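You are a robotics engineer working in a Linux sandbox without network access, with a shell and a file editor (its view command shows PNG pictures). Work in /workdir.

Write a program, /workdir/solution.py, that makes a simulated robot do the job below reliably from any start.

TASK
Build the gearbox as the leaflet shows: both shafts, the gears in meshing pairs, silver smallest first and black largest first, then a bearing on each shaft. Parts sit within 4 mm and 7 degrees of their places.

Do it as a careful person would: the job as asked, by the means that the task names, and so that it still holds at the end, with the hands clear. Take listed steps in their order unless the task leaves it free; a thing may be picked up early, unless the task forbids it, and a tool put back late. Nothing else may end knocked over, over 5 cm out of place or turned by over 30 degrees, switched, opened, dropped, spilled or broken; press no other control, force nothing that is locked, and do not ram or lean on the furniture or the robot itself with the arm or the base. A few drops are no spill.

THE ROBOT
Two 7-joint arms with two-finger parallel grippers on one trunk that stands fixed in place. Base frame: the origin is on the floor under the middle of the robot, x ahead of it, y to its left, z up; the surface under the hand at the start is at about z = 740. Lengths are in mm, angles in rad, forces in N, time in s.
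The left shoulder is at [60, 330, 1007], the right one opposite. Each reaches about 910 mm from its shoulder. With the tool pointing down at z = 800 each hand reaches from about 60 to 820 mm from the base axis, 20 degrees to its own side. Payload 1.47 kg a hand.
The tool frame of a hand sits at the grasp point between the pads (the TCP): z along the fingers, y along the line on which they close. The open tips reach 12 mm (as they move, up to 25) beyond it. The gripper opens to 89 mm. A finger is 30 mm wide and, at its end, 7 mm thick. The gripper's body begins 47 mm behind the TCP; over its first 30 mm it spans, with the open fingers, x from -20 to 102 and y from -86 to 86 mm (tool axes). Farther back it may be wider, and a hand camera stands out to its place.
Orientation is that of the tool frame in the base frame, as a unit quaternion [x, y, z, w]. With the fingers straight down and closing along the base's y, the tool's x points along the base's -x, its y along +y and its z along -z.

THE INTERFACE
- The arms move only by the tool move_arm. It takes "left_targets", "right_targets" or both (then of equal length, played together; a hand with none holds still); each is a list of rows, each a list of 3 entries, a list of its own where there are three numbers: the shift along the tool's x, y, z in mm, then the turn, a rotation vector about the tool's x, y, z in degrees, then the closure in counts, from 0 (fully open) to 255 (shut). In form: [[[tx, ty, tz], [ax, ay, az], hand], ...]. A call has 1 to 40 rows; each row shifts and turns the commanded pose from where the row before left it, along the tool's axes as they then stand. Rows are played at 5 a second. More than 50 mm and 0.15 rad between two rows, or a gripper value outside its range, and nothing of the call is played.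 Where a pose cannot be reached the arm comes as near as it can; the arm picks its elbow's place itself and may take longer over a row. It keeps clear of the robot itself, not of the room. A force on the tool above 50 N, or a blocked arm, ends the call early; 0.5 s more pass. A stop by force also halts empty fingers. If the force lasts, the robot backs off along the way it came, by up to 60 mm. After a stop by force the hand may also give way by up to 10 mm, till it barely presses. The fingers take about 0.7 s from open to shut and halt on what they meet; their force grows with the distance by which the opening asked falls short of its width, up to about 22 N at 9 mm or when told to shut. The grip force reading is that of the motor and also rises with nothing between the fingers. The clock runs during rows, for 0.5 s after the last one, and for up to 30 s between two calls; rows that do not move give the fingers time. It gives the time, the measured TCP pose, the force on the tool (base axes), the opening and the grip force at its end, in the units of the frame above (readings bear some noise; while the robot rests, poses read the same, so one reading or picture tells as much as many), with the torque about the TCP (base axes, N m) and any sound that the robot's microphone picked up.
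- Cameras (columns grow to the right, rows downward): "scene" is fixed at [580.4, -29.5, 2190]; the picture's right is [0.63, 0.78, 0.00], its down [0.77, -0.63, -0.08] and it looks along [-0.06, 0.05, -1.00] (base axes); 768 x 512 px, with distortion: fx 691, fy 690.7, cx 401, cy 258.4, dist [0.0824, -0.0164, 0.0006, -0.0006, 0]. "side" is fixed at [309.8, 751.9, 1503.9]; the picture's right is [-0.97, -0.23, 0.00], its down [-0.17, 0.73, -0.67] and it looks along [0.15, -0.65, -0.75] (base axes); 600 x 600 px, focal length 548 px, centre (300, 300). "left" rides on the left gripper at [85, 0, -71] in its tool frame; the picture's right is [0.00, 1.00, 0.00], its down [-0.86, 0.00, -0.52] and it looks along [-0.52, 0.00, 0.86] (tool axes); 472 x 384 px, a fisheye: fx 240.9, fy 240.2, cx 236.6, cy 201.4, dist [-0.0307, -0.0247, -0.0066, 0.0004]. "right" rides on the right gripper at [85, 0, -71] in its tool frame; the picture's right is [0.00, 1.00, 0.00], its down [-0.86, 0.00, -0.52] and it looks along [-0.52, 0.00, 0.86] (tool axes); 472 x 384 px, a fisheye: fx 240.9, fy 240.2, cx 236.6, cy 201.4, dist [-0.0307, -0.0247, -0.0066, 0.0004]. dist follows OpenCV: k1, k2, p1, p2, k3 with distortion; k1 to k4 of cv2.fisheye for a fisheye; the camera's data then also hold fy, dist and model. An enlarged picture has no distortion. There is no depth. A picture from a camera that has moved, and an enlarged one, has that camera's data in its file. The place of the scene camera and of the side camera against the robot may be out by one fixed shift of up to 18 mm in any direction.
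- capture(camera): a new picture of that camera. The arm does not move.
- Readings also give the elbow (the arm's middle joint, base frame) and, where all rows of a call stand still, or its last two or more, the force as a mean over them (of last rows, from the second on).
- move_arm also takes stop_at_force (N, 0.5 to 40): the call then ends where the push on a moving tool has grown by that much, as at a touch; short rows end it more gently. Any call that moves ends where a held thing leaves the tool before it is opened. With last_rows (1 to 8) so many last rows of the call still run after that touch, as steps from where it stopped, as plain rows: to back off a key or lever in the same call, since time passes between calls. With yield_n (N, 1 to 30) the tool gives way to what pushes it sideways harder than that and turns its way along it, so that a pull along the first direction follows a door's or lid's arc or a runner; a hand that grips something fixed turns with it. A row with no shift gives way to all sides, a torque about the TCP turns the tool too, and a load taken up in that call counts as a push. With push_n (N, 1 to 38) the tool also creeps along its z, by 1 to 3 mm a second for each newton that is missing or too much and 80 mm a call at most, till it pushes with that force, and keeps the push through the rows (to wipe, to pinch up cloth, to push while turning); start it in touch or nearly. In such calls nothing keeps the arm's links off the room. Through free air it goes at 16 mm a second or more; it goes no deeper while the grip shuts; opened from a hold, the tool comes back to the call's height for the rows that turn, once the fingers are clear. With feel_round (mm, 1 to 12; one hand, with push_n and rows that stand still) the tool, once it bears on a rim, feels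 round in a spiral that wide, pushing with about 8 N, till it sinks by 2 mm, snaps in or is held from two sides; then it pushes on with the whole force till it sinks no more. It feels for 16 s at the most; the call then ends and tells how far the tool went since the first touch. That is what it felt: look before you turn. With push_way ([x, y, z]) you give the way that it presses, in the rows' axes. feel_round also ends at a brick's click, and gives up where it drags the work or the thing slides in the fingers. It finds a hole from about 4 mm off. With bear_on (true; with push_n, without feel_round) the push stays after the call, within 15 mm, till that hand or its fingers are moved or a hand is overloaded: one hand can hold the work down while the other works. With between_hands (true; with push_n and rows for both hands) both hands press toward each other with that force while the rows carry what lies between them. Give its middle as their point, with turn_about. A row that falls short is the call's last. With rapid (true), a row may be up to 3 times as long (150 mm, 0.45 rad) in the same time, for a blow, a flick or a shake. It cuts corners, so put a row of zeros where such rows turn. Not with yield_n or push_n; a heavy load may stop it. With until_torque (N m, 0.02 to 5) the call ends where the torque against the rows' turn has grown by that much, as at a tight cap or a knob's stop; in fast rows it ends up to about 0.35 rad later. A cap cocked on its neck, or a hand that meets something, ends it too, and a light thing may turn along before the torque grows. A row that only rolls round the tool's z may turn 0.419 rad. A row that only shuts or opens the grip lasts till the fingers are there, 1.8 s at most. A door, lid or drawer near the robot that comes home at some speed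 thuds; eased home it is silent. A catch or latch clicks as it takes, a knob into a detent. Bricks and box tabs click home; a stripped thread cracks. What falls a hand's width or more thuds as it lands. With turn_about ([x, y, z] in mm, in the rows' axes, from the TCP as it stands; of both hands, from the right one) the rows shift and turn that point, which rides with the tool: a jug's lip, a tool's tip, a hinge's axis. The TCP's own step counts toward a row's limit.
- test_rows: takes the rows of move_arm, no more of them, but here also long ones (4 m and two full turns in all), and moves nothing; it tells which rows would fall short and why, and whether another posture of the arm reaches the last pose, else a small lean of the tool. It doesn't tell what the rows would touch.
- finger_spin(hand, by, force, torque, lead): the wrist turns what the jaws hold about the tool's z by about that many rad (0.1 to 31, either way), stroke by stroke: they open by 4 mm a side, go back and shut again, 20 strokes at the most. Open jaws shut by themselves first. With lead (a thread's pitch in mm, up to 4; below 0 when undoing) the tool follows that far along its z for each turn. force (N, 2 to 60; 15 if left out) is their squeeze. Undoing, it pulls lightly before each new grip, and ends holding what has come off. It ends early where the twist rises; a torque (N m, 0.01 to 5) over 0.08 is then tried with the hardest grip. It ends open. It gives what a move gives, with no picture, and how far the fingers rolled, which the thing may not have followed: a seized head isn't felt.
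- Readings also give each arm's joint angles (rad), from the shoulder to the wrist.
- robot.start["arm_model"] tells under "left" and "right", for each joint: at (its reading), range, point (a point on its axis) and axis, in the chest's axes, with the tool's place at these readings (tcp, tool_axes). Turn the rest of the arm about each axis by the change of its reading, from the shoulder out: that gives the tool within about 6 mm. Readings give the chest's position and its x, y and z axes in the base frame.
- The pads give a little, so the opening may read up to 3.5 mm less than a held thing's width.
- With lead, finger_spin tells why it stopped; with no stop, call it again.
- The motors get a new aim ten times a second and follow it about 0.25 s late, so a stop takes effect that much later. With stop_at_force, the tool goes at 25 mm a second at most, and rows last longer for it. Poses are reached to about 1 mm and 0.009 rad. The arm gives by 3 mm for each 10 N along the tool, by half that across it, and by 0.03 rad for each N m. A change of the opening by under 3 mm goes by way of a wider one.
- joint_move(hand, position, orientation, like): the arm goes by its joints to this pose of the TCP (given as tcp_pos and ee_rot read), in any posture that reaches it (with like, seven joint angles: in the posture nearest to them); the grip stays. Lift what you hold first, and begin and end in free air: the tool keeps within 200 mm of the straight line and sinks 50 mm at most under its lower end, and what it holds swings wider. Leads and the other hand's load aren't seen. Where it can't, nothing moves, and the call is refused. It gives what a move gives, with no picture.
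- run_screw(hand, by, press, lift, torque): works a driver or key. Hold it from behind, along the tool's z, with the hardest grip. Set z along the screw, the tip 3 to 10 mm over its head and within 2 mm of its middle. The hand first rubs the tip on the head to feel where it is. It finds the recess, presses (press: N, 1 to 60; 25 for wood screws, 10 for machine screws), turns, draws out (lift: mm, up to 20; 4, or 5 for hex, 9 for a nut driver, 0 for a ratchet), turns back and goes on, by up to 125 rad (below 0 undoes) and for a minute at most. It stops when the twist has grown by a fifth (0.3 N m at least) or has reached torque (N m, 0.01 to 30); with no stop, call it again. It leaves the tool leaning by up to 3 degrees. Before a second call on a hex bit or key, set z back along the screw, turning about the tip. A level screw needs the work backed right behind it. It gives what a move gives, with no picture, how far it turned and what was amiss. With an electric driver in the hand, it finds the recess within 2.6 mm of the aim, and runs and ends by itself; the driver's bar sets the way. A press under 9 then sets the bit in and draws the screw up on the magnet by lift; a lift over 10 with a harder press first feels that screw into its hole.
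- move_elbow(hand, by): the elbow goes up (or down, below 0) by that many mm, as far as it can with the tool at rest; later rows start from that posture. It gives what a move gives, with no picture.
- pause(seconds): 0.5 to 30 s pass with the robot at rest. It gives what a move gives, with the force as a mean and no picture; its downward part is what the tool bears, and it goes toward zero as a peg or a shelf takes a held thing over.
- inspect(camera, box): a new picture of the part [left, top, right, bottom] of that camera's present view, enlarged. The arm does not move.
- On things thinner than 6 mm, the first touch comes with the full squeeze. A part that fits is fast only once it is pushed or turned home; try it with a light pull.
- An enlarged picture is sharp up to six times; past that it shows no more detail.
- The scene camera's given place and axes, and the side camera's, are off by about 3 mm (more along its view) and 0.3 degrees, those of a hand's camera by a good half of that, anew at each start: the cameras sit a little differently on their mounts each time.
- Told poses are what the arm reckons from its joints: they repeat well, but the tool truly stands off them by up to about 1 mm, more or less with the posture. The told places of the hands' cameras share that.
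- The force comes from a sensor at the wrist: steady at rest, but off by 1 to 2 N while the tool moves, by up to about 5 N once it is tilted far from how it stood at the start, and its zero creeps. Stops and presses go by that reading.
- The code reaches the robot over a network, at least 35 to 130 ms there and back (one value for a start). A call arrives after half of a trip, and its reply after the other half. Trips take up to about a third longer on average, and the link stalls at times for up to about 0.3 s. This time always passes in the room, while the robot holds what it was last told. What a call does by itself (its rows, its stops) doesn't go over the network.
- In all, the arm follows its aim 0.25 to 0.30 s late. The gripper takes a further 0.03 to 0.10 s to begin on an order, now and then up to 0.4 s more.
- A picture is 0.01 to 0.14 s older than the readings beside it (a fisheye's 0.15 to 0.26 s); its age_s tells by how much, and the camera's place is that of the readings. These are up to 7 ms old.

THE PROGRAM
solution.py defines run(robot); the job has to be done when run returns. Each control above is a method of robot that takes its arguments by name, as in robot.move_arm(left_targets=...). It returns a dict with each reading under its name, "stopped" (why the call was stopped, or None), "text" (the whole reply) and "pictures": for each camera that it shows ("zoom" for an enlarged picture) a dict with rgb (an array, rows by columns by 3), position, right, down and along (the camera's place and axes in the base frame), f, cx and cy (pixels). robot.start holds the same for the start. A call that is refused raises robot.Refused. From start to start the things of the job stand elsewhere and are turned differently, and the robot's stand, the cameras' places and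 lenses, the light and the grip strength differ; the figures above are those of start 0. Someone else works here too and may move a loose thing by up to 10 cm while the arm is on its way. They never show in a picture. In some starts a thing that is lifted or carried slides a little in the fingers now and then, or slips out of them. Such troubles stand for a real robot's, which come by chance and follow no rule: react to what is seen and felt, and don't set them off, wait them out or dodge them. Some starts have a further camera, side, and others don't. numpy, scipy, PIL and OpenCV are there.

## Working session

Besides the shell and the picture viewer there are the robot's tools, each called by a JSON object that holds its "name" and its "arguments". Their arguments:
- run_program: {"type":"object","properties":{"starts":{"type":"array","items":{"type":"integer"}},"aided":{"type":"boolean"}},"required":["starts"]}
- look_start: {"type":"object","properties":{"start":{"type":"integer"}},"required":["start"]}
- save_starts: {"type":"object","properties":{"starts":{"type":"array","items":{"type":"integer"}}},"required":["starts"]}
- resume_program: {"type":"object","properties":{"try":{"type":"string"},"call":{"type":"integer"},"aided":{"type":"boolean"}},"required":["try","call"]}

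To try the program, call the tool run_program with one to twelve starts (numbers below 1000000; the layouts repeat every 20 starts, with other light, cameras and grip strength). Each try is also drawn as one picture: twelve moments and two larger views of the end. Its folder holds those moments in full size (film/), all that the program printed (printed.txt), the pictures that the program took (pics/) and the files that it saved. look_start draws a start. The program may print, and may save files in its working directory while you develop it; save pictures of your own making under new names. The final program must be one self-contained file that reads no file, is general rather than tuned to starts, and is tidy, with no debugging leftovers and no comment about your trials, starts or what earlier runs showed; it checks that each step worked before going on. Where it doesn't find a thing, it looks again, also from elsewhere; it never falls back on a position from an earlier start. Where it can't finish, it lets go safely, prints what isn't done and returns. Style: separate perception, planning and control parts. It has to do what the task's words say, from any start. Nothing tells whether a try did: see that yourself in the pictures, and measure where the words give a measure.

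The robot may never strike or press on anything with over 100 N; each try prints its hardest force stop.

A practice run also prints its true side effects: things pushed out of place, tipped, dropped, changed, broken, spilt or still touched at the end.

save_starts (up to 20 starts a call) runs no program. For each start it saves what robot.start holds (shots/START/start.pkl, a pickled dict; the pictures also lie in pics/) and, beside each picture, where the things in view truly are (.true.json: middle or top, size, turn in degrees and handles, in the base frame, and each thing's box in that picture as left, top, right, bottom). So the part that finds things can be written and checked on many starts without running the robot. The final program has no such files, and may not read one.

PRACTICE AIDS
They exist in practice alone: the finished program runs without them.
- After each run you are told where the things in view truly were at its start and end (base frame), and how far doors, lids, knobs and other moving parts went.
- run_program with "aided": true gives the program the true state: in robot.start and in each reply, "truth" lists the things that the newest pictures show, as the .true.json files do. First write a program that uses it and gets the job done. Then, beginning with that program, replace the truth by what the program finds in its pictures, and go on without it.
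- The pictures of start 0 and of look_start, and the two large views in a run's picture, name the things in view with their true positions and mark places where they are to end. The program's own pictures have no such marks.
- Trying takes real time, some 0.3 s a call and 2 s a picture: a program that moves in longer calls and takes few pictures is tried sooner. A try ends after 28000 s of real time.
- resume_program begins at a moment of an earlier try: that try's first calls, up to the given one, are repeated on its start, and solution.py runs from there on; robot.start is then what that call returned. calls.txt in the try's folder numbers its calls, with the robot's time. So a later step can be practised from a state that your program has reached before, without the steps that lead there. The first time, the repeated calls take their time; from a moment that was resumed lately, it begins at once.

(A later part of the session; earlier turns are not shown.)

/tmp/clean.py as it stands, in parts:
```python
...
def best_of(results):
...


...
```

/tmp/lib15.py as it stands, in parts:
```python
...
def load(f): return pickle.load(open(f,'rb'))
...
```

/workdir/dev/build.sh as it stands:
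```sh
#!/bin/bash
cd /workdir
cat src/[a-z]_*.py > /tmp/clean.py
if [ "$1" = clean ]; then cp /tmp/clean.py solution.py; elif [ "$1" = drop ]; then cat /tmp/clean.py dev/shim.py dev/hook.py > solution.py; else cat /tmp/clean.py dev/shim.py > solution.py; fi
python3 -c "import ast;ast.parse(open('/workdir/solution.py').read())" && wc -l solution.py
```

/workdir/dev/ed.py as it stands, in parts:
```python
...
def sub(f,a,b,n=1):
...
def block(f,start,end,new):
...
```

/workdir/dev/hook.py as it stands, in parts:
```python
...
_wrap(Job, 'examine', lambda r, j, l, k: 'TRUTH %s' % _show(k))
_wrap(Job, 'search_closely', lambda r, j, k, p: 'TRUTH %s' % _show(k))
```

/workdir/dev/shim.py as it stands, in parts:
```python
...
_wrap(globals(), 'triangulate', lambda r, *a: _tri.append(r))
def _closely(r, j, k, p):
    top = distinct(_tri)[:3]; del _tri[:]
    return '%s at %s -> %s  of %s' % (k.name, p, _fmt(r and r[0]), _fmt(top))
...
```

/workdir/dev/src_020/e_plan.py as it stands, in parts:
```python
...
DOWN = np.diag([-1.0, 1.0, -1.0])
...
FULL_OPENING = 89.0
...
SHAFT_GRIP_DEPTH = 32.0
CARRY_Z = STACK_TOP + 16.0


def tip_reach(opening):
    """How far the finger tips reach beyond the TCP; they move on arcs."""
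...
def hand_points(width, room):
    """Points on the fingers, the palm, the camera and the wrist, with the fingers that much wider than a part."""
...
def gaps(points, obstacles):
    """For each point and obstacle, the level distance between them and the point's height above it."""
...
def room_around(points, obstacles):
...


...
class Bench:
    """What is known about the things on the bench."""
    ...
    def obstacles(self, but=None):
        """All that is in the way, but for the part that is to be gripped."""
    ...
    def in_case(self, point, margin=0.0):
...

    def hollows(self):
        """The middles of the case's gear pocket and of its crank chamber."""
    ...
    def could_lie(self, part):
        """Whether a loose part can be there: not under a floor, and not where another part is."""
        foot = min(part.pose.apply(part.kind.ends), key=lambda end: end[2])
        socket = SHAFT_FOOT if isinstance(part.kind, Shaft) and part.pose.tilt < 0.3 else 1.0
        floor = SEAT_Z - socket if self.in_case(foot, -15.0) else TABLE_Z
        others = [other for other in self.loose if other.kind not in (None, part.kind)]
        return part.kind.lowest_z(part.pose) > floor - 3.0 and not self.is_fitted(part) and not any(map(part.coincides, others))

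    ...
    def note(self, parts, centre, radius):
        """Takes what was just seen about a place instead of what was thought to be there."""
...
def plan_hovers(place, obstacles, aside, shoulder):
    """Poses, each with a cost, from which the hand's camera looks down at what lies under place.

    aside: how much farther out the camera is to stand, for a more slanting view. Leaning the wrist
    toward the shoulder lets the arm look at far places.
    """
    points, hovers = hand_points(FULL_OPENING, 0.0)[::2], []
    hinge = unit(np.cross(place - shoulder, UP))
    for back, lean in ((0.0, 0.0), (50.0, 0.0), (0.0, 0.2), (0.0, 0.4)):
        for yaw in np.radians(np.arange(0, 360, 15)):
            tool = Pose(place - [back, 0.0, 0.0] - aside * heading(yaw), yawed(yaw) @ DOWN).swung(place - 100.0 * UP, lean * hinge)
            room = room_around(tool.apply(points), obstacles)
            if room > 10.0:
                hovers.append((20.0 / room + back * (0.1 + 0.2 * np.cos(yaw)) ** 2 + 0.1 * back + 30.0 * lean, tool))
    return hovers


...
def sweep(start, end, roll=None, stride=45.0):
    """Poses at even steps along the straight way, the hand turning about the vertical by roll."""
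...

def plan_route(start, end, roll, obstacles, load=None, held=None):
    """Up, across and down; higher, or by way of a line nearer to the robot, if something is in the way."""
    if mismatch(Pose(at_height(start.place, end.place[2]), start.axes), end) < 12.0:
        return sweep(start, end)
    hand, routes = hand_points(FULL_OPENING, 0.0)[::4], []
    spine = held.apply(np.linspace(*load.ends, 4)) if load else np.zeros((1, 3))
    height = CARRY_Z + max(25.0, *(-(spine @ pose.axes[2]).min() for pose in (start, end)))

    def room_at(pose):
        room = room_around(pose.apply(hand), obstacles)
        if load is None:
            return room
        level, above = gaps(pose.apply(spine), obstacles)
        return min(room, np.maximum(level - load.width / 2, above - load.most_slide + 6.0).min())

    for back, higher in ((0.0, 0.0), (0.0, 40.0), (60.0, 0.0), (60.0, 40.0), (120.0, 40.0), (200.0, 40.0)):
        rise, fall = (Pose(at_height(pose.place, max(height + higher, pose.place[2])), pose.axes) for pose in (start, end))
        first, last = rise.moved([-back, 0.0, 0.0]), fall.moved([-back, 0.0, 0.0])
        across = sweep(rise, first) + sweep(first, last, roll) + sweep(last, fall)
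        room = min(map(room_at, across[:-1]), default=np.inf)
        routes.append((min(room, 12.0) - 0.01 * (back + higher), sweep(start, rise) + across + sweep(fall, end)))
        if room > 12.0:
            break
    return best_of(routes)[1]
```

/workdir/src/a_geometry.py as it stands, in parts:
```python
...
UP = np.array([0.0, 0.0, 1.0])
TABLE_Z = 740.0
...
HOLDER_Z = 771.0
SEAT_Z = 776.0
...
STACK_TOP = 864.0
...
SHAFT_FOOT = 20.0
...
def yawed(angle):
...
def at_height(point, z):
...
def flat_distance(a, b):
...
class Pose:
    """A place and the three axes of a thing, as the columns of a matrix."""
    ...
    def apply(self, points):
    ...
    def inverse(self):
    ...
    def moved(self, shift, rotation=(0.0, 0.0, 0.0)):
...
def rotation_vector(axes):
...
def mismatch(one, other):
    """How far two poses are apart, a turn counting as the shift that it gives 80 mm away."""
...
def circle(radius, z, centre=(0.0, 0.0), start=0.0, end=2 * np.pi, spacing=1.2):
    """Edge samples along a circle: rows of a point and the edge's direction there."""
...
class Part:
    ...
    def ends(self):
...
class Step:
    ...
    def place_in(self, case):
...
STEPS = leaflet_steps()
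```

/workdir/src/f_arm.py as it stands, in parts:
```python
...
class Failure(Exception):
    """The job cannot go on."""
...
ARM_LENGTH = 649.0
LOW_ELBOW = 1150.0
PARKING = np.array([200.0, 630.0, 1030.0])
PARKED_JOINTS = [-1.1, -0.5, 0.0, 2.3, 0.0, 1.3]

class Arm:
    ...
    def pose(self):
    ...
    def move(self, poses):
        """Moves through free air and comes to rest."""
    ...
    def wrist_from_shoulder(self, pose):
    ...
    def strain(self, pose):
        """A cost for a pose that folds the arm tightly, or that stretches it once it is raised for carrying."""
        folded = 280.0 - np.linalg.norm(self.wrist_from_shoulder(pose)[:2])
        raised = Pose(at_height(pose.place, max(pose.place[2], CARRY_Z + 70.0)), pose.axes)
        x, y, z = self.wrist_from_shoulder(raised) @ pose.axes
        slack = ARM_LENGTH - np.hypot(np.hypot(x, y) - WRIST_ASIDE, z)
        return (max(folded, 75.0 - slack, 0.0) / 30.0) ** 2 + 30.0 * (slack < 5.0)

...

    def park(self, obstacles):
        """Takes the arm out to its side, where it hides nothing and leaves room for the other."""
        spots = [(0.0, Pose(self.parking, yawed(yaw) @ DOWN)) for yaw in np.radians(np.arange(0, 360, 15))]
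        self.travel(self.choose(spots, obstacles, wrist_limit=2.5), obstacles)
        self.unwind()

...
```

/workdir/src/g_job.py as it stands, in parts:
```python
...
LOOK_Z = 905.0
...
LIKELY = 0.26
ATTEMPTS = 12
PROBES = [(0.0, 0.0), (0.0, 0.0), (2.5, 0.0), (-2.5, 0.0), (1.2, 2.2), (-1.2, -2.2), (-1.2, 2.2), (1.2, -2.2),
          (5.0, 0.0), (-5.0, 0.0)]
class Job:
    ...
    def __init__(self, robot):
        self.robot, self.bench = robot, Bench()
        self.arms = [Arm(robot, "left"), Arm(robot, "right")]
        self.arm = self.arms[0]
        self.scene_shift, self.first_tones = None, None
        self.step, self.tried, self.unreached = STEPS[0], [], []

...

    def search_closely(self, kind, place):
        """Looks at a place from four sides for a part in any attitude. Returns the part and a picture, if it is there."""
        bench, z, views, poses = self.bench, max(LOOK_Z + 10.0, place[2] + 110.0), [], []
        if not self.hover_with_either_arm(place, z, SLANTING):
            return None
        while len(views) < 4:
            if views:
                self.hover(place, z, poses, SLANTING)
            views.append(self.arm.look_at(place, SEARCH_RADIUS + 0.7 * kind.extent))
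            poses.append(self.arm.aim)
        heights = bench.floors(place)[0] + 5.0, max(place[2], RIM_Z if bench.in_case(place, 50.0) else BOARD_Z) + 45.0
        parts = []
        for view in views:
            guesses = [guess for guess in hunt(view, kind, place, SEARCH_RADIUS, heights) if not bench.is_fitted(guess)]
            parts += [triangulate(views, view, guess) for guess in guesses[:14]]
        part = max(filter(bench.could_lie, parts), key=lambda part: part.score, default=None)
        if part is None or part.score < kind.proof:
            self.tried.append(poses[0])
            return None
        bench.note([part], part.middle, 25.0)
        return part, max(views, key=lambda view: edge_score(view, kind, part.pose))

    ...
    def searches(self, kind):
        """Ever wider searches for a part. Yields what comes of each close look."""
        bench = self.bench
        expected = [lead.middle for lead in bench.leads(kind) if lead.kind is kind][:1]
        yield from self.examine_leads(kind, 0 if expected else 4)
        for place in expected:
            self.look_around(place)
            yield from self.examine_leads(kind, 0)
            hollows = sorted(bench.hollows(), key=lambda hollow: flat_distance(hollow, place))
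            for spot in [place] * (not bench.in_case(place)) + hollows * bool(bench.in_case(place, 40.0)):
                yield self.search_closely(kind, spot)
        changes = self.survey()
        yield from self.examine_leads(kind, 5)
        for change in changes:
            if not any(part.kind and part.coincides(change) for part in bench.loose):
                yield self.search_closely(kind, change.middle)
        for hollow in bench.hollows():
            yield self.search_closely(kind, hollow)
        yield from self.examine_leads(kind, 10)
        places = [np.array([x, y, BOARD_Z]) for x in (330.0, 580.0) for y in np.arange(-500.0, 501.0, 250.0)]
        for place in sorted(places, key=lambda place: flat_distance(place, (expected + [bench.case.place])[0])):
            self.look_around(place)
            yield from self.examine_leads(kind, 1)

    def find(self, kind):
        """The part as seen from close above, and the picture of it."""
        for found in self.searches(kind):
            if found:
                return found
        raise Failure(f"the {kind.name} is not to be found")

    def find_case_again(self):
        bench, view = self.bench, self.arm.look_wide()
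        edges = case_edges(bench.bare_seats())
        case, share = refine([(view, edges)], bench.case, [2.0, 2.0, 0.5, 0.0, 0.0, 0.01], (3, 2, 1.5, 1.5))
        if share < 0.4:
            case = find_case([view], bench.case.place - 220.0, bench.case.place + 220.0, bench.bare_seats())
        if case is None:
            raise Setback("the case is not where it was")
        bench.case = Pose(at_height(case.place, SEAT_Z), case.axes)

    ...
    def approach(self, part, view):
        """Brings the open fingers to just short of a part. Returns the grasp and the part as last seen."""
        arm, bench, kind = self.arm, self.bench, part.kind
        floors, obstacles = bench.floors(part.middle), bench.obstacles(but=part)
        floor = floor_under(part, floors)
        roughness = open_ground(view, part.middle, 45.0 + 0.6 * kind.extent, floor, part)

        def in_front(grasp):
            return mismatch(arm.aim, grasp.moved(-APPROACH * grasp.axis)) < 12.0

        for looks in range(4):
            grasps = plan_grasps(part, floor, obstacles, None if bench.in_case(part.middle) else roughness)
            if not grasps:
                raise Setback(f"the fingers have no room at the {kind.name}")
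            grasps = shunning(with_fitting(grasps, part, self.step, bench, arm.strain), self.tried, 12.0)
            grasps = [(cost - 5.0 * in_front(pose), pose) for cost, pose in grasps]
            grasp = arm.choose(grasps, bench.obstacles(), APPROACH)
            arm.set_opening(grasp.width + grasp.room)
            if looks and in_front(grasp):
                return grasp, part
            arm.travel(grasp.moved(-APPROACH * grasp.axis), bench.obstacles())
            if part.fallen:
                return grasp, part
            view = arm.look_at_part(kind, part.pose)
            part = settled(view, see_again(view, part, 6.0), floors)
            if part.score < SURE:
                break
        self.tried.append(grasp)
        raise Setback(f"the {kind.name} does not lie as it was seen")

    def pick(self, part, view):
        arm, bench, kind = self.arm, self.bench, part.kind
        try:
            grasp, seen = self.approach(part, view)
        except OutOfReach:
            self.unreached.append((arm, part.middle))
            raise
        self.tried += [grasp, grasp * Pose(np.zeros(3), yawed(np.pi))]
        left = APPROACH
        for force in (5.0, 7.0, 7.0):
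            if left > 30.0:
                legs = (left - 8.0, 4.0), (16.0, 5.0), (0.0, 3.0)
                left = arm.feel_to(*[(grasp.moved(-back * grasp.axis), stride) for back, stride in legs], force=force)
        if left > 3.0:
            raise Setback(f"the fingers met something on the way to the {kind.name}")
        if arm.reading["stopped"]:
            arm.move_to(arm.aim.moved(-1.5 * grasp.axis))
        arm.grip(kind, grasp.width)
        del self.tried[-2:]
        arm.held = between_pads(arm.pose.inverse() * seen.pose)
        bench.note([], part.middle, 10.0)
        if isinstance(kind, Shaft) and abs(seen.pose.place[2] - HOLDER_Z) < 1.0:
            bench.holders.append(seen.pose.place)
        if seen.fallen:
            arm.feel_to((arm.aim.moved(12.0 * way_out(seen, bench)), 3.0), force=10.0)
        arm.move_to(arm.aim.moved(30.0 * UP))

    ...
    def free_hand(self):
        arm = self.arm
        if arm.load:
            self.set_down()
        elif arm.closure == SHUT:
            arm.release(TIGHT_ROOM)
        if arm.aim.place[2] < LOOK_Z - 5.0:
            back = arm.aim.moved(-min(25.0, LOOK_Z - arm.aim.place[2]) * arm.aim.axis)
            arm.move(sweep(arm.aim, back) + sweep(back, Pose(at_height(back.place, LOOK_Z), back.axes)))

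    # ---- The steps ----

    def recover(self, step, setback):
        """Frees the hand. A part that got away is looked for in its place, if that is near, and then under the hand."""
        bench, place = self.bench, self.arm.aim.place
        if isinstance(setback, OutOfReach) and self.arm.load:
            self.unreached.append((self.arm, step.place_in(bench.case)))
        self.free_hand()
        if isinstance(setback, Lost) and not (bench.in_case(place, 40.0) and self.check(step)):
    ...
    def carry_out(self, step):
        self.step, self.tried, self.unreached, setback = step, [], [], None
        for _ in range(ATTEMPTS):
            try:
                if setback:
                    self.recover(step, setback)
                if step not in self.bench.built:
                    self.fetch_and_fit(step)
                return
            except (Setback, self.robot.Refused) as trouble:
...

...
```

View /tmp/m.png

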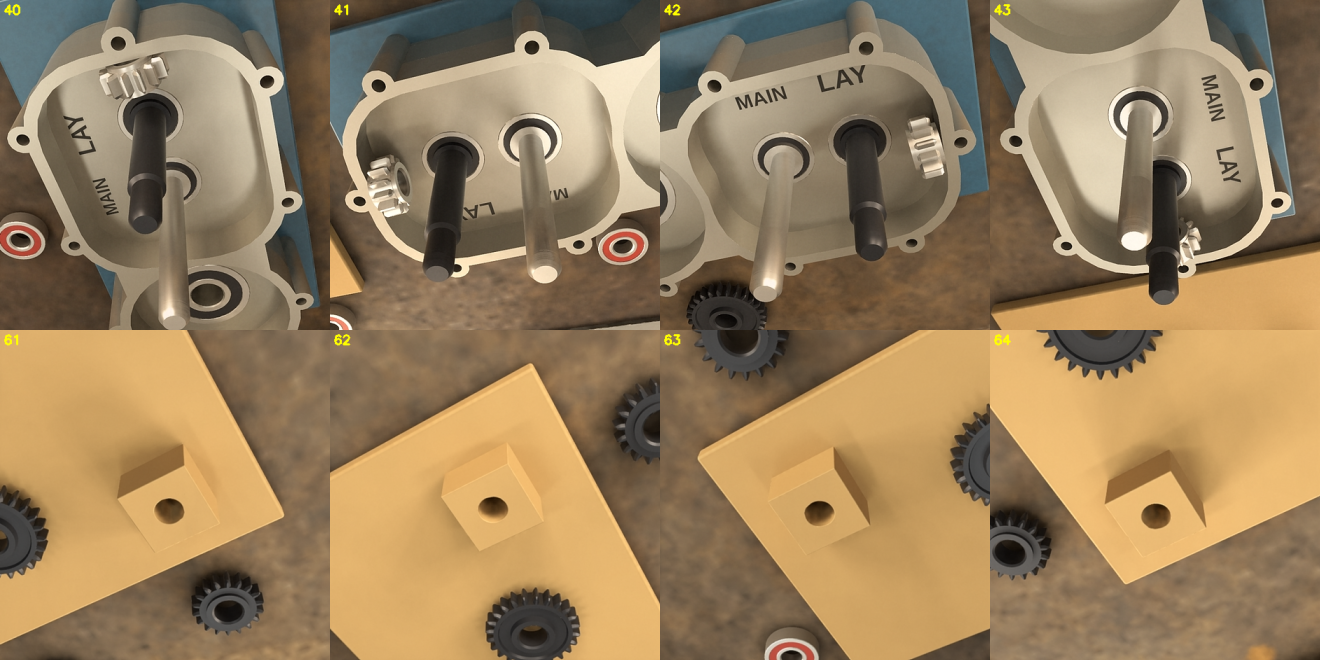

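```bash
cd /workdir; tail -14 runs/022_start5/log.txt | sed -e 's/  */ /g' | cut -c1-330; for r in 015_start45 017_start65; do echo == $r; grep -a -A3 "find <smallest black" runs/$r/log.txt | sed -e 's/  */ /g' | cut -c1-200; done; grep -a "meet the other arm" runs/02[01]*/log.txt | cut -c1-200 | head
```

```text
 !! find OutOfReach("no fitting pose is in the left arm's reach")
 can_follow NO <[ 200. 630. 1030.] tilt 0.0 yaw 45.0> short: row 2, 3, 4, 5, 6, 7, 8, 9, 10, 11, 12, 13, 14, 15, 16, 17, 18, 19, 20, 21, 22 (row 2: the arm would meet the other arm; short by 24.0 mm and 0.0 rad; another posture of the arm reaches the last pose)
 can_follow NO <[ 200. 630. 1030.] tilt 0.0 yaw 30.0> short: row 2, 3, 4, 5, 6, 7, 8, 9, 10, 11, 12, 13, 14, 15, 16, 17, 18, 19, 20, 21, 22 (row 2: the arm would meet the other arm; short by 25.0 mm and 0.0 rad; another posture of the arm reaches the last pose)
 can_follow NO <[ 200. 630. 1030.] tilt 0.0 yaw 60.0> short: row 2, 3, 4, 5, 6, 7, 8, 9, 10, 11, 12, 13, 14, 15, 16, 17, 18, 19, 20, 21, 22 (row 2: the arm would meet the other arm; short by 22.0 mm and 0.0 rad; another posture of the arm reaches the last pose)
 can_follow NO <[ 200. 630. 1030.] tilt 0.0 yaw 15.0> short: row 2, 3, 4, 5, 6, 7, 8, 9, 10, 11, 12, 13, 14, 15, 16, 17, 18, 19, 20, 21, 22 (row 2: the arm would meet the other arm; short by 25.0 mm and 0.017 rad; another posture of the arm reaches the last pose)
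 can_follow NO <[ 200. 630. 1030.] tilt 0.0 yaw 75.0> short: row 2, 3, 4, 5, 6, 7, 8, 9, 10, 11, 12, 13, 14 (row 2: the arm would meet the other arm; short by 22.0 mm and 0.017 rad; another posture of the arm reaches the last pose)
 can_follow NO <[ 200. 630. 1030.] tilt 0.0 yaw 0.0> short: row 2, 3, 4, 5, 6, 7, 8, 9, 10, 11, 12, 13, 14, 15, 16, 17, 18, 19, 20, 21, 22 (row 2: the arm would meet the other arm; short by 25.0 mm and 0.017 rad; another posture of the arm reaches the last pose)
 can_follow NO <[ 200. 630. 1030.] tilt 0.0 yaw 90.0> short: row 2, 3, 4, 5, 6, 7, 8, 9, 10 (row 2: the arm would meet the other arm; short by 21.0 mm and 0.017 rad; another posture of the arm reaches the last pose)
 can_follow NO <[ 200. 630. 1030.] tilt 0.0 yaw -15.0> short: row 2, 3, 4, 5, 6, 7, 8, 9, 10, 11, 12, 13, 14, 15, 16, 17, 18, 19, 20, 21, 22 (row 2: the arm would meet the other arm; short by 27.0 mm and 0.035 rad; another posture of the arm reaches the last pose)
 can_follow NO <[ 200. 630. 1030.] tilt 0.0 yaw 105.0> short: row 2, 3, 4, 5, 6, 7 (row 2: the arm would meet the other arm; short by 21.0 mm and 0.017 rad; another posture of the arm reaches the last pose)
 can_follow NO <[ 200. 630. 1030.] tilt 0.0 yaw 120.0> short: row 2, 3, 4, 5, 6 (row 2: the arm would meet the other arm; short by 20.0 mm and 0.035 rad; another posture of the arm reaches the last pose)
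 can_follow NO <[ 200. 630. 1030.] tilt 0.0 yaw -30.0> short: row 2, 3, 4, 5, 6, 7, 8, 9, 10, 11, 12, 13, 14, 15, 16, 17, 18, 19, 20, 21, 22 (row 2: the arm would meet the other arm; short by 27.0 mm and 0.035 rad; another posture of the arm reaches the last pose)
 can_follow NO <[ 200. 630. 1030.] tilt 0.0 yaw 135.0> short: row 2, 3, 4, 5 (row 2: the arm would meet the other arm; short by 18.0 mm and 0.035 rad; another posture of the arm reaches the last pose)
 !! choose OutOfReach("no fitting pose is in the left arm's reach")
== 015_start45
 find <smallest black gear [ 233.26 -303.39 747. ] tilt 0.0 yaw -85.5 sc 0.60>
 can_follow NO <[ 233.26 -303.39 766.24] tilt 0.0 yaw -5.5>
 can_follow NO <[ 233.26 -303.39 766.24] tilt 0.0 yaw 14.5>
 can_follow NO <[ 233.26 -303.39 766.24] tilt 0.0 yaw 174.5>
--
 find <smallest black gear [ 233.27 -303.73 747. ] tilt 0.0 yaw -45.4 sc 0.60>
 choose 234 options, best 9.0, took 9.1
 play r t432 n15 <[ 236.98 -301.18 831.24] tilt 0.0 yaw 34.6> err [-0.58 -0.02 0.16]/0.3 j7 -0.03 el 1171 F [0. 0. 0.] op 55.6 
 look_at v067
--
 find <smallest black gear [ 233.27 -303.28 747. ] tilt 0.0 yaw 14.8 sc 0.57>
 choose 234 options, best 17.4, took 17.4
 play r t447 n16 <[ 235.15 -307.37 831.24] tilt 0.0 yaw 114.8> err [ 0.05 -0.23 0.06]/0.2 j7 -1.34 el 1136 F [0. 0. 0.] op 55.6 
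 look_at v069
--
 find <smallest black gear [ 233.02 -303.08 747. ] tilt 0.0 yaw 115.3 sc 0.63>
 can_follow NO <[ 233.02 -303.08 766.24] tilt 0.0 yaw -4.7>
 can_follow NO <[ 233.02 -303.08 766.24] tilt 0.0 yaw 15.3>
 can_follow NO <[ 233.02 -303.08 766.24] tilt 0.0 yaw 175.3>
--
 find <smallest black gear [ 233.45 -303.33 747. ] tilt 0.0 yaw 54.7 sc 0.57>
 can_follow NO <[ 233.45 -303.33 766.24] tilt 0.0 yaw -5.3>
 choose 234 options, best 25.6, took 28.0
 play r t479 n12 <[ 237.52 -305.25 831.24] tilt 0.0 yaw -25.3> err [ 0.28 -0.45 0.46]/0.2 j7 1.28 el 1080 F [ 0. -0. -0.] op 55.6 
--
 find <smallest black gear [ 233.42 -303.3 747. ] tilt 0.0 yaw -45.3 sc 0.60>
 choose 234 options, best 29.4, took 29.6
 play r t494 n15 <[ 234.6 -298.96 831.24] tilt 0.0 yaw -105.3> err [ 0.1 -0.54 -0.04]/0.2 j7 2.45 el 1161 F [-0. 0. 0.] op 55.6 
 look_at v075
--
 find <smallest black gear [ 233.38 -303.25 747. ] tilt 0.0 yaw -105.3 sc 0.59>
 can_follow NO <[ 233.38 -303.25 766.24] tilt 0.0 yaw -5.3>
 can_follow NO <[ 233.38 -303.25 766.24] tilt 0.0 yaw 14.7>
 can_follow NO <[ 233.38 -303.25 766.24] tilt 0.0 yaw 174.7>
== 017_start65
 find <smallest black gear [ 234.03 -303.58 747. ] tilt 0.0 yaw 55.0 sc 0.59>
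 choose 378 options, best 21.2, took 21.2
 play l t398 n15 <[ 232.04 -303.41 831.24] tilt 0.0 yaw -5.0> err [-0.54 0.51 0.56]/0.3 j7 1.42 el 1168 F [ 0. -0. -0.] op 55.4 
 look_at v062
```

```bash
cd /workdir; python3 - <<'EOF'
import json
T=json.load(open('dev/truth.json'))
print(type(T), list(T)[:3] if isinstance(T,dict) else T[:1])
k=list(T)[0]; print(str(T[k])[:600])
EOF
cat /tmp/t6.py | head -40; ls shots | head -30
```

```text
<class 'dict'> ['0', '1', '2']
[{'name': 'crankcase half', 'centre': [502.0, 46.0, 768.0], 'size': [256.0, 140.0, 56.0], 'yaw': 96.0, 'tilt': 0, 'foot_top_z': [740.0, 796.0]}, {'name': 'main shaft', 'centre': [578.0, 337.0, 805.0], 'size': [20.0, 20.0, 108.0], 'yaw': -90.0, 'tilt': 0, 'foot_top_z': [751.0, 859.0]}, {'name': 'smallest silver gear', 'centre': [549.0, 449.0, 747.0], 'size': [29.0, 30.0, 14.0], 'yaw': -105.0, 'tilt': 0, 'foot_top_z': [740.0, 754.0]}, {'name': 'small silver gear', 'centre': [447.0, 362.0, 756.0], 'size': [36.0, 36.0, 14.0], 'yaw': 7.0, 'tilt': 0, 'foot_top_z': [749.0, 763.0]}, {'name': 'large si
exec(open('/workdir/dev/lib.py').read())
class R: start=load('/workdir/shots/11/start.pkl')
arms=[Arm(R,'left'),Arm(R,'right')]
for case,label in ((Pose(np.array([450.,0,776]),yawed(1.5)),'near'),(Pose(np.array([572.,-170,776]),yawed(-1.41)),'far')):
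  b=Bench(case=case,leaflet=Pose(np.array([720.,-90,740])))
  for kind,pose in ((SILVER_GEARS[0],Pose(np.array([400.,300,747]))),(SILVER_GEARS[3],Pose(np.array([400.,300,747]))),(BLACK_GEARS[3],Pose(np.array([400.,300,752]),turn([0.3,0,0]))),(SHAFTS[0],Pose(np.array([400.,300,771]))),(SHAFTS[1],Pose(np.array([400.,300,750]),turn([0,1.617,0]))),(BEARING,Pose(np.array([400.,300,745]))),(BEARING,Pose(np.array([400.,300,756]),turn([0,1.5,0])))):
    step=[s for s in STEPS if s.kind is kind][0]
    b.built={s:Pose(np.zeros(3)) for s in STEPS[:STEPS.index(step)]}
    t=time.time(); part=Sighting(kind,pose,1); g=plan_grasps(part,740,b.obstacles(),lambda p:0.0); t1=time.time()
    g=sorted(with_fitting(g,part,step,b,arms[0].strain),key=lambda x:x[0]+arms[0].strain(x[1]))
    print(label,kind.name,len(g),'%.1fs %.1fs'%(t1-t,time.time()-t1))
    for c,p in g[:2]:
        h=between_pads(p.inverse()*pose)
        f=sorted(plan_fits(step,h,b,Relief(case.place,b.obstacles())),key=lambda x:x[0]+arms[0].strain(x[1]))
        print('   %.1f'%c,p.place,'tilt %.0f'%np.degrees(p.tilt),'held',h.place,h.axis,'fits',len(f),[('%.1f+%.1f'%(c,arms[0].strain(p)),p.place) for c,p in f[:1]])
0
1
10
11
12
13
14
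15
16
17
18
19
2
3
4
5
6
7
8
9
```

```bash
cd /workdir; cat > /tmp/p.py <<'EOF'
import sys; sys.path.insert(0,'/workdir/dev')
from ed import *
sub('f_arm.py','''        """A cost for a pose that folds the arm tightly, or that stretches it once it is raised for carrying."""
        folded = 280.0 - np.linalg.norm(self.wrist_from_shoulder(pose)[:2])
''','''        """A cost for a pose that folds the arm tightly, crowds the other arm, or stretches the arm when it is raised."""
        folded = ROOMY - np.linalg.norm(self.wrist_from_shoulder(pose)[:2])
        crowded = 1.5 * (ROOMY - flat_distance(pose.place, self.shoulder * [1.0, -1.0, 1.0]))
''')
sub('f_arm.py','max(folded, 75.0 - slack, 0.0)','max(folded, crowded, 75.0 - slack, 0.0)')
sub('f_arm.py','LOW_ELBOW = 1150.0\n','LOW_ELBOW = 1150.0\nROOMY = 280.0\n')
sub('f_arm.py','''    def park(self, obstacles):''','''    def withdraw(self, z):
        """Draws the hand back along the tool and up to height z, then forward if it is close to the shoulders."""
        poses = [self.aim]
        if self.aim.place[2] < z - 5.0:
            poses += sweep(self.aim, self.aim.moved(-min(25.0, z - self.aim.place[2]) * self.aim.axis))
            poses += sweep(poses[-1], Pose(at_height(poses[-1].place, z), self.aim.axes))
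        cramped = self.shoulder[0] + ROOMY - poses[-1].place[0]
        if cramped > 0.0 and not self.parked:
            poses += sweep(poses[-1], poses[-1].moved([cramped, 0.0, 0.0]))
        if poses[1:]:
            self.move(poses[1:])

    def park(self, obstacles):''')
block('g_job.py','''        if arm.aim.place[2] < LOOK_Z - 5.0:''','''    # ---- The steps''','''        arm.withdraw(LOOK_Z)

''')
sub('e_plan.py','''    for back, lean in ((0.0, 0.0), (50.0, 0.0), (0.0, 0.2), (0.0, 0.4)):''','''    for back, lean in ((0.0, 0.0), (50.0, 0.0), (0.0, 0.2), (0.0, 0.4), (0.0, -0.2)):''')
sub('e_plan.py','0.1 * back + 30.0 * lean, tool','0.1 * back + 30.0 * abs(lean), tool')
sub('e_plan.py','''Leaning the wrist
    toward the shoulder lets the arm look at far places.''','''Leaning the wrist
    toward the shoulder or away from it lets the arm look at far and near places.''')
sub('e_plan.py','''        """Whether a loose part can be there: not under a floor, and not where another part is."""
        foot = min(part.pose.apply(part.kind.ends), key=lambda end: end[2])
        socket = SHAFT_FOOT if isinstance(part.kind, Shaft) and part.pose.tilt < 0.3 else 1.0
        floor = SEAT_Z - socket if self.in_case(foot, -15.0) else TABLE_Z
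''','''        """Whether a loose part can be there: not under a floor, and not where another part is."""
        foot = min(part.pose.apply(part.kind.ends), key=lambda end: end[2])
        socket = SHAFT_FOOT if isinstance(part.kind, Shaft) and part.pose.tilt < 0.3 else 1.0
        on_holder = any(flat_distance(foot, holder) < 12.0 for holder in self.holders)
        floor = SEAT_Z - socket if self.in_case(foot, -15.0) else HOLDER_Z - socket if on_holder else TABLE_Z
''')
sub('g_job.py','''    def search_closely(self, kind, place):
        """Looks at a place from four sides for''','''    def search_closely(self, kind, place, sides=4):
        """Looks at a place from several sides for''')
sub('g_job.py','while len(views) < 4:','while len(views) < sides:')
sub('g_job.py','''        for hollow in bench.hollows():
            yield self.search_closely(kind, hollow)
''','''        for hollow in bench.hollows():
            yield self.search_closely(kind, hollow, 8)
''')
block('g_job.py','    def find(self, kind):','    def find_case_again','''    def find(self, kind):
        """The part as seen from close above, and the picture of it. What keeps eluding the fingers is passed over."""
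        for part, view in filter(None, self.searches(kind)):
            if sum(map(part.coincides, self.eluded)) < GRIP_ATTEMPTS:
                return part, view
            self.bench.note([], part.middle, 10.0)
        raise Failure(f"the {kind.name} is nowhere to be found where the fingers can take it")

''')
sub('g_job.py','ATTEMPTS = 12\n','ATTEMPTS = 14\nGRIP_ATTEMPTS = 5\n')
sub('g_job.py','''        self.step, self.tried, self.unreached = STEPS[0], [], []''','''        self.step, self.tried, self.unreached, self.eluded = STEPS[0], [], [], []''')
sub('g_job.py','''        self.step, self.tried, self.unreached, setback = step, [], [], None''','''        self.step, self.tried, self.unreached, self.eluded, setback = step, [], [], [], None''')
sub('g_job.py','''        arm, bench, kind = self.arm, self.bench, part.kind
        try:
            grasp, seen''','''        arm, bench, kind = self.arm, self.bench, part.kind
        self.eluded.append(part)
        try:
            grasp, seen''')
sub('g_job.py','''        del self.tried[-2:]
''','''        del self.tried[-2:], self.eluded[-1]
''')
EOF
python3 /tmp/p.py; sed -i 's/def _closely(r, j, k, p):/def _closely(r, j, k, p, *x):/' dev/shim.py; sed -i "s/lambda r, j, k, p: 'TRUTH/lambda r, j, k, p, *x: 'TRUTH/" dev/hook.py
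python3 - <<'EOF'
import json, numpy as np
T=json.load(open('/workdir/dev/truth.json'))
for k,L in T.items():
    near=[(t['name'],t['centre'][:2],int(min(np.hypot(t['centre'][0]-60,t['centre'][1]-s) for s in (330,-330)))) for t in L if ('gear' in t['name'] or 'bearing' in t['name']) and 'leaf' not in t['name']]
    print(k,[n for n in near if n[2]<250])
EOF
grep -n "" runs/022_start5/calls.txt | awk '$0 ~ /67[0-9]\./' | head -20
```

```text
0 []
1 [('smallest silver gear', [271.0, 223.0], 236)]
2 []
3 []
4 []
5 [('largest silver gear', [282.0, 344.0], 222), ('smallest black gear', [233.0, -303.0], 175)]
6 [('largest silver gear', [286.0, 323.0], 226), ('smallest black gear', [280.0, -426.0], 240)]
7 [('small silver gear', [281.0, 355.0], 222), ('large black gear', [272.0, -255.0], 224)]
8 []
9 []
10 []
11 []
12 []
13 []
14 []
15 []
16 [('small black gear', [309.0, -325.0], 249)]
17 []
18 []
19 []
411:411 670.9 s move_arm
412:412 672.5 s move_arm
413:413 672.7 s test_rows
414:414 674.1 s move_arm
415:415 674.1 s capture
416:416 674.2 s inspect
417:417 674.5 s test_rows
418:418 674.6 s test_rows
419:419 674.6 s test_rows
420:420 674.7 s test_rows
421:421 674.7 s test_rows
422:422 674.8 s test_rows
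423:423 674.8 s test_rows
424:424 678.4 s move_arm
425:425 678.5 s inspect
```

```bash
cd /workdir; sed -n '82,116p' runs/022_start19/log.txt | sed -e 's/  */ /g' -e 's/ j .* el / el /' | cut -c1-210
```

```text
 approach [<[438.76 -47.05 827.57] tilt 45.9 yaw 71.9>, <main shaft [456.27 6.39 787.17] tilt 71.7 yaw 59.6 sc 0.51>] w 12+16
 play r t202 n18 <[438.76 -47.05 827.57] tilt 45.9 yaw 71.9> err [ 0.34 0.15 -0.77]/0.4 el 1292 F [ 2. 0. -1.] op 27.8 
 play r t204 n1 <[438.76 -47.05 827.57] tilt 45.9 yaw 71.9> err [ 0.44 0.15 -0.57]/0.4 el 1292 F [ 2. 0. -1.] op 11.8 
 play r t205 n4 <[438.76 -47.05 839.57] tilt 45.9 yaw 71.9> err [ 0.54 0.05 -0.77]/0.4 el 1294 F [ 2. 0. -2.] op 11.8 
 play r t206 n4 <[438.76 -47.05 869.57] tilt 45.9 yaw 71.9> err [ 0.24 0.75 -0.37]/0.6 el 1300 F [ 2. 0. -2.] op 11.8 
 pick <[10.67 -0. 67.85] tilt 26.1 yaw 4.4>
 play r t211 n18 <[465.88 -62.33 915.63] tilt 26.1 yaw 74.0> err [-0.08 -0.17 0.07]/0.4 el 1255 F [-1. -1. -0.] op 11.8 
 look_at v024
 see_held <main shaft [459.81 -82.69 851.4 ] tilt 1.2 yaw 73.2 sc 0.38>
 measure_held <[ 9.37 -0.18 67.01] tilt 24.9 yaw 0.4>
 play r t213 n5 <[463.74 -62.4 914.73] tilt 24.9 yaw 80.4> err [0.16 0. 0.27]/0.3 el 1261 F [-1. -1. -0.] op 11.8 
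 play r t215 n10 <[463.74 -62.4 865.73] tilt 24.9 yaw 80.4> err [-0.24 -0.1 -0.83]/0.3 el 1251 F [-1. -0. -0.] op 11.8 
 play r t217 n13 <[463.74 -62.4 841.03] tilt 24.9 yaw 80.4> err [ 0.46 0.8 20.57]/0.3 el 1249 F [-1. -0. 1.] op 11.8 stopped in row 6 (right hand): changed by as much as was asked; the commanded pose now lies o
 push_home MISS
 play r t219 n5 <[463.74 -62.4 914.73] tilt 24.9 yaw 80.4> err [-0.74 0. -0.03]/0.3 el 1262 F [-1. -1. -0.] op 11.8 
 look_wide v025
 find_case_again <[460.29 -82.34 776. ] tilt 0.0 yaw -90.0>
 look_at v026
 see_held <main shaft [459.58 -82.96 849.91] tilt 1.5 yaw 79.5 sc 0.31>
 measure_held <[ 8.69 -0.01 67.5 ] tilt 23.7 yaw 0.8>
 play r t221 n4 <[463.34 -63.44 915.31] tilt 23.7 yaw 80.7> err [ 0.56 -0.66 0.39]/0.3 el 1265 F [-1. -1. -0.] op 11.8 
 play r t224 n10 <[463.34 -63.44 866.31] tilt 23.7 yaw 80.7> err [-0.94 -0.36 -0.61]/0.3 el 1256 F [-2. -0. -0.] op 11.8 
 play r t226 n13 <[463.34 -63.44 841.61] tilt 23.7 yaw 80.7> err [ 0.66 0.84 20.49]/0.3 el 1254 F [-1. -0. 0.] op 11.8 stopped in row 7 (right hand): changed by as much as was asked; the commanded pose now lies
 push_home MISS
 play r t227 n5 <[463.34 -63.44 915.31] tilt 23.7 yaw 80.7> err [-0.84 -0.46 -0.41]/0.3 el 1264 F [-1. -0. -0.] op 11.8 
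 look_wide v027
 find_case_again <[460.22 -82.25 776. ] tilt 0.0 yaw -90.0>
 look_at v028
 see_held <main shaft [459.26 -83.75 849.93] tilt 1.4 yaw 80.0 sc 0.38>
 measure_held <[ 7.82 -0.22 67.56] tilt 22.4 yaw 0.6>
 play r t229 n4 <[463.4 -63.97 915.43] tilt 22.4 yaw 80.5> err [ 0.3 -0.13 0.07]/0.4 el 1267 F [-1. -0. -0.] op 11.8 
 play r t232 n10 <[462.98 -66.43 866.43] tilt 22.4 yaw 80.5> err [ 0.12 -0.37 0.47]/0.4 el 1259 F [-1. -0. -1.] op 11.8 
 play r t234 n13 <[462.98 -66.43 841.73] tilt 22.4 yaw 80.5> err [ 1.02 1.13 20.87]/0.4 el 1256 F [-1. -0. 1.] op 11.8 stopped in row 6 (right hand): changed by as much as was asked; the commanded pose now lies
 push_home MISS
 play r t235 n5 <[463.4 -63.97 915.43] tilt 22.4 yaw 80.5> err [-0.4 -0.43 -0.43]/0.2 el 1267 F [-1. -0. -0.] op 11.8 
```

```bash
cd /workdir; cat > /tmp/p.py <<'EOF'
import sys; sys.path.insert(0,'/workdir/dev')
from ed import *
block('e_plan.py','def plan_route(',None,'''def skim(poses, points_at, obstacles, ends):
    """A level way lowered to just over what lies under it, though not under the heights of its two ends."""
    spare = []
    for pose in poses:
        points = points_at(pose)
        level, above = gaps(points, obstacles)
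        spare.append(above[level < 25.0].min(initial=points[:, 2].min() - LITTER_Z) - 10.0)
    rows = np.arange(len(poses))
    sinks = (spare + SKIM_CLIMB * np.maximum(abs(rows[:, None] - rows) - 1, 0)).min(1)
    for row, end in zip((0, rows[-1]), ends):
        sinks = np.minimum(sinks, poses[row].place[2] - end.place[2] + SKIM_CLIMB * abs(rows - row))
    return [pose.moved(-max(sink, 0.0) * UP) for pose, sink in zip(poses, sinks)]


def plan_route(start, end, roll, obstacles, load=None, held=None):
    """Up, across and down; higher, or by way of a line nearer to the robot, if something is in the way.

    A load is carried low, so that it has not far to fall.
    """
    if mismatch(Pose(at_height(start.place, end.place[2]), start.axes), end) < 12.0:
        return sweep(start, end)
    hand, height, routes = hand_points(FULL_OPENING, 0.0)[::4], CARRY_Z + 25.0, []
    if load:
        rims = held.apply(np.vstack([circle(radius, z, spacing=10.0)[:, :3] for radius, z in load.outline]))
        height = max(height, *(CARRY_Z - (held.apply(load.ends) @ pose.axes[2]).min() for pose in (start, end)))

    def points_at(pose):
        return np.vstack([pose.apply(hand), pose.apply(rims) - (load.most_slide - 6.0) * UP]) if load else pose.apply(hand)

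    for back, higher in ((0.0, 0.0), (0.0, 40.0), (60.0, 0.0), (60.0, 40.0), (120.0, 40.0), (200.0, 40.0)):
        rise, fall = (Pose(at_height(pose.place, max(height + higher, pose.place[2])), pose.axes) for pose in (start, end))
        first, last = rise.moved([-back, 0.0, 0.0]), fall.moved([-back, 0.0, 0.0])
        across = sweep(rise, first) + sweep(first, last, roll) + sweep(last, fall)
        room = min((room_around(points_at(pose), obstacles) for pose in across[:-1]), default=np.inf)
        routes.append((min(room, 12.0) - 0.01 * (back + higher), [rise] + across))
        if room > 12.0:
            break
    across = best_of(routes)[1]
    corners = [start, *(skim(across, points_at, obstacles, (start, end)) if load else across), end]
    return [pose for leg in zip(corners, corners[1:]) for pose in sweep(*leg, stride=48.0)]
''')
sub('e_plan.py','CARRY_Z = STACK_TOP + 16.0\n','CARRY_Z = STACK_TOP + 16.0\nLITTER_Z = 772.0\nSKIM_CLIMB = 30.0\n')
EOF
python3 /tmp/p.py; cat > /tmp/t7.py <<'EOF'
exec(open('/workdir/dev/lib.py').read())
case=Pose(np.array([460.,-82,776]),yawed(-1.57))
b=Bench(case=case,leaflet=Pose(np.array([651.,95,740])),holders=[np.array([528.,237,771]),np.array([528.,-357,771])])
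for n,start,yaw in ((2,[333,130,806.],0.7),(5,[449,-471,794.],2.2),(10,[609,165,794.],0.2),(1,[528,-357,850.],0.5),(4,[312,-54,794.],0.1)):
    step=STEPS[n]; b.built={s:None for s in STEPS[:n]}
    s=Pose(np.array(start),DOWN); held=Pose(np.array([0,0,19. if n>1 else 49.]),DOWN)
    e=Pose(at_height(step.place_in(case),905.),yawed(yaw)@DOWN)
    t=time.time(); R=plan_route(s,e,yaw,b.obstacles(),step.kind,held); t=time.time()-t
    print(step,'%.2fs'%t,len(R),' '.join('%d:%d'%(flat_distance(p.place,e.place),p.place[2]) for p in R))
    st=[a.inverse()*c for a,c in zip([s]+R,R)]
    print('   max step %.1f rot %.3f'%(max(np.linalg.norm(x.place) for x in st),max(np.linalg.norm(rotation_vector(x.axes)) for x in st)), 'end',mismatch(R[-1],e))
    R=plan_route(s,e,yaw+2*np.pi*0-0,b.obstacles()); print('   empty',len(R),' '.join('%d:%d'%(flat_distance(p.place,e.place),p.place[2]) for p in R))
s=Pose(np.array([460,-82,905.]),DOWN); e=Pose(np.array([440,150,790.]),yawed(1)@DOWN)
R=plan_route(s,e,1-2*np.pi,b.obstacles(),step.kind,held); print(len(R),' '.join('%d:%d'%(flat_distance(p.place,e.place),p.place[2]) for p in R),mismatch(R[-1],e))
EOF
python3 /tmp/t7.py
```

```text
smallest silver gear on the main seat 0.02s 9 247:811 205:818 164:841 144:856 123:871 102:886 82:901 41:903 0:905
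   max step 47.0 rot 0.117 end 1.2918821010830771e-14
   empty 9 247:839 247:872 247:905 205:905 164:905 123:905 82:905 41:905 0:905
large black gear on the lay seat 0.05s 17 349:811 327:811 305:811 283:811 261:811 240:811 218:811 196:811 174:811 152:811 130:811 109:835 87:863 65:893 43:893 21:903 0:905
   max step 37.1 rot 0.138 end 0.0
   empty 19 349:831 349:868 349:905 327:905 305:905 283:905 261:905 240:905 218:905 196:905 174:905 152:905 130:905 109:905 87:905 65:905 43:905 21:905 0:905
ball bearing on the main seat 0.02s 10 288:809 247:809 206:818 164:841 144:856 123:871 103:886 82:901 41:901 0:905
   max step 47.0 rot 0.029 end 7.683038995415188e-15
   empty 10 288:831 288:868 288:905 247:905 206:905 164:905 123:905 82:905 41:905 0:905
lay shaft on the lay seat 0.02s 9 244:893 203:893 163:893 122:905 101:920 81:935 40:949 0:949 0:905
   max step 44.0 rot 0.083 end 0.0
   empty 8 244:877 244:905 203:905 163:905 122:905 81:905 40:905 0:905
small silver gear on the main seat 0.01s 8 150:818 150:843 131:858 112:873 94:888 75:903 37:903 0:905
   max step 37.7 rot 0.025 end 7.752148454801643e-15
   empty 7 150:831 150:868 150:905 112:905 75:905 37:905 0:905
39 226:903 220:903 214:903 208:903 202:903 196:903 189:903 183:901 177:871 171:841 165:835 159:835 153:835 147:835 140:835 134:835 128:835 122:835 116:835 110:835 104:835 98:835 91:835 85:835 79:835 73:835 67:835 61:835 55:835 49:833 42:818 36:811 30:811 24:811 18:811 12:811 6:811 0:811 0:790 2.097541818228491e-14
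```

```bash
cd /workdir; dev/build.sh
```

```text
2088 solution.py
```

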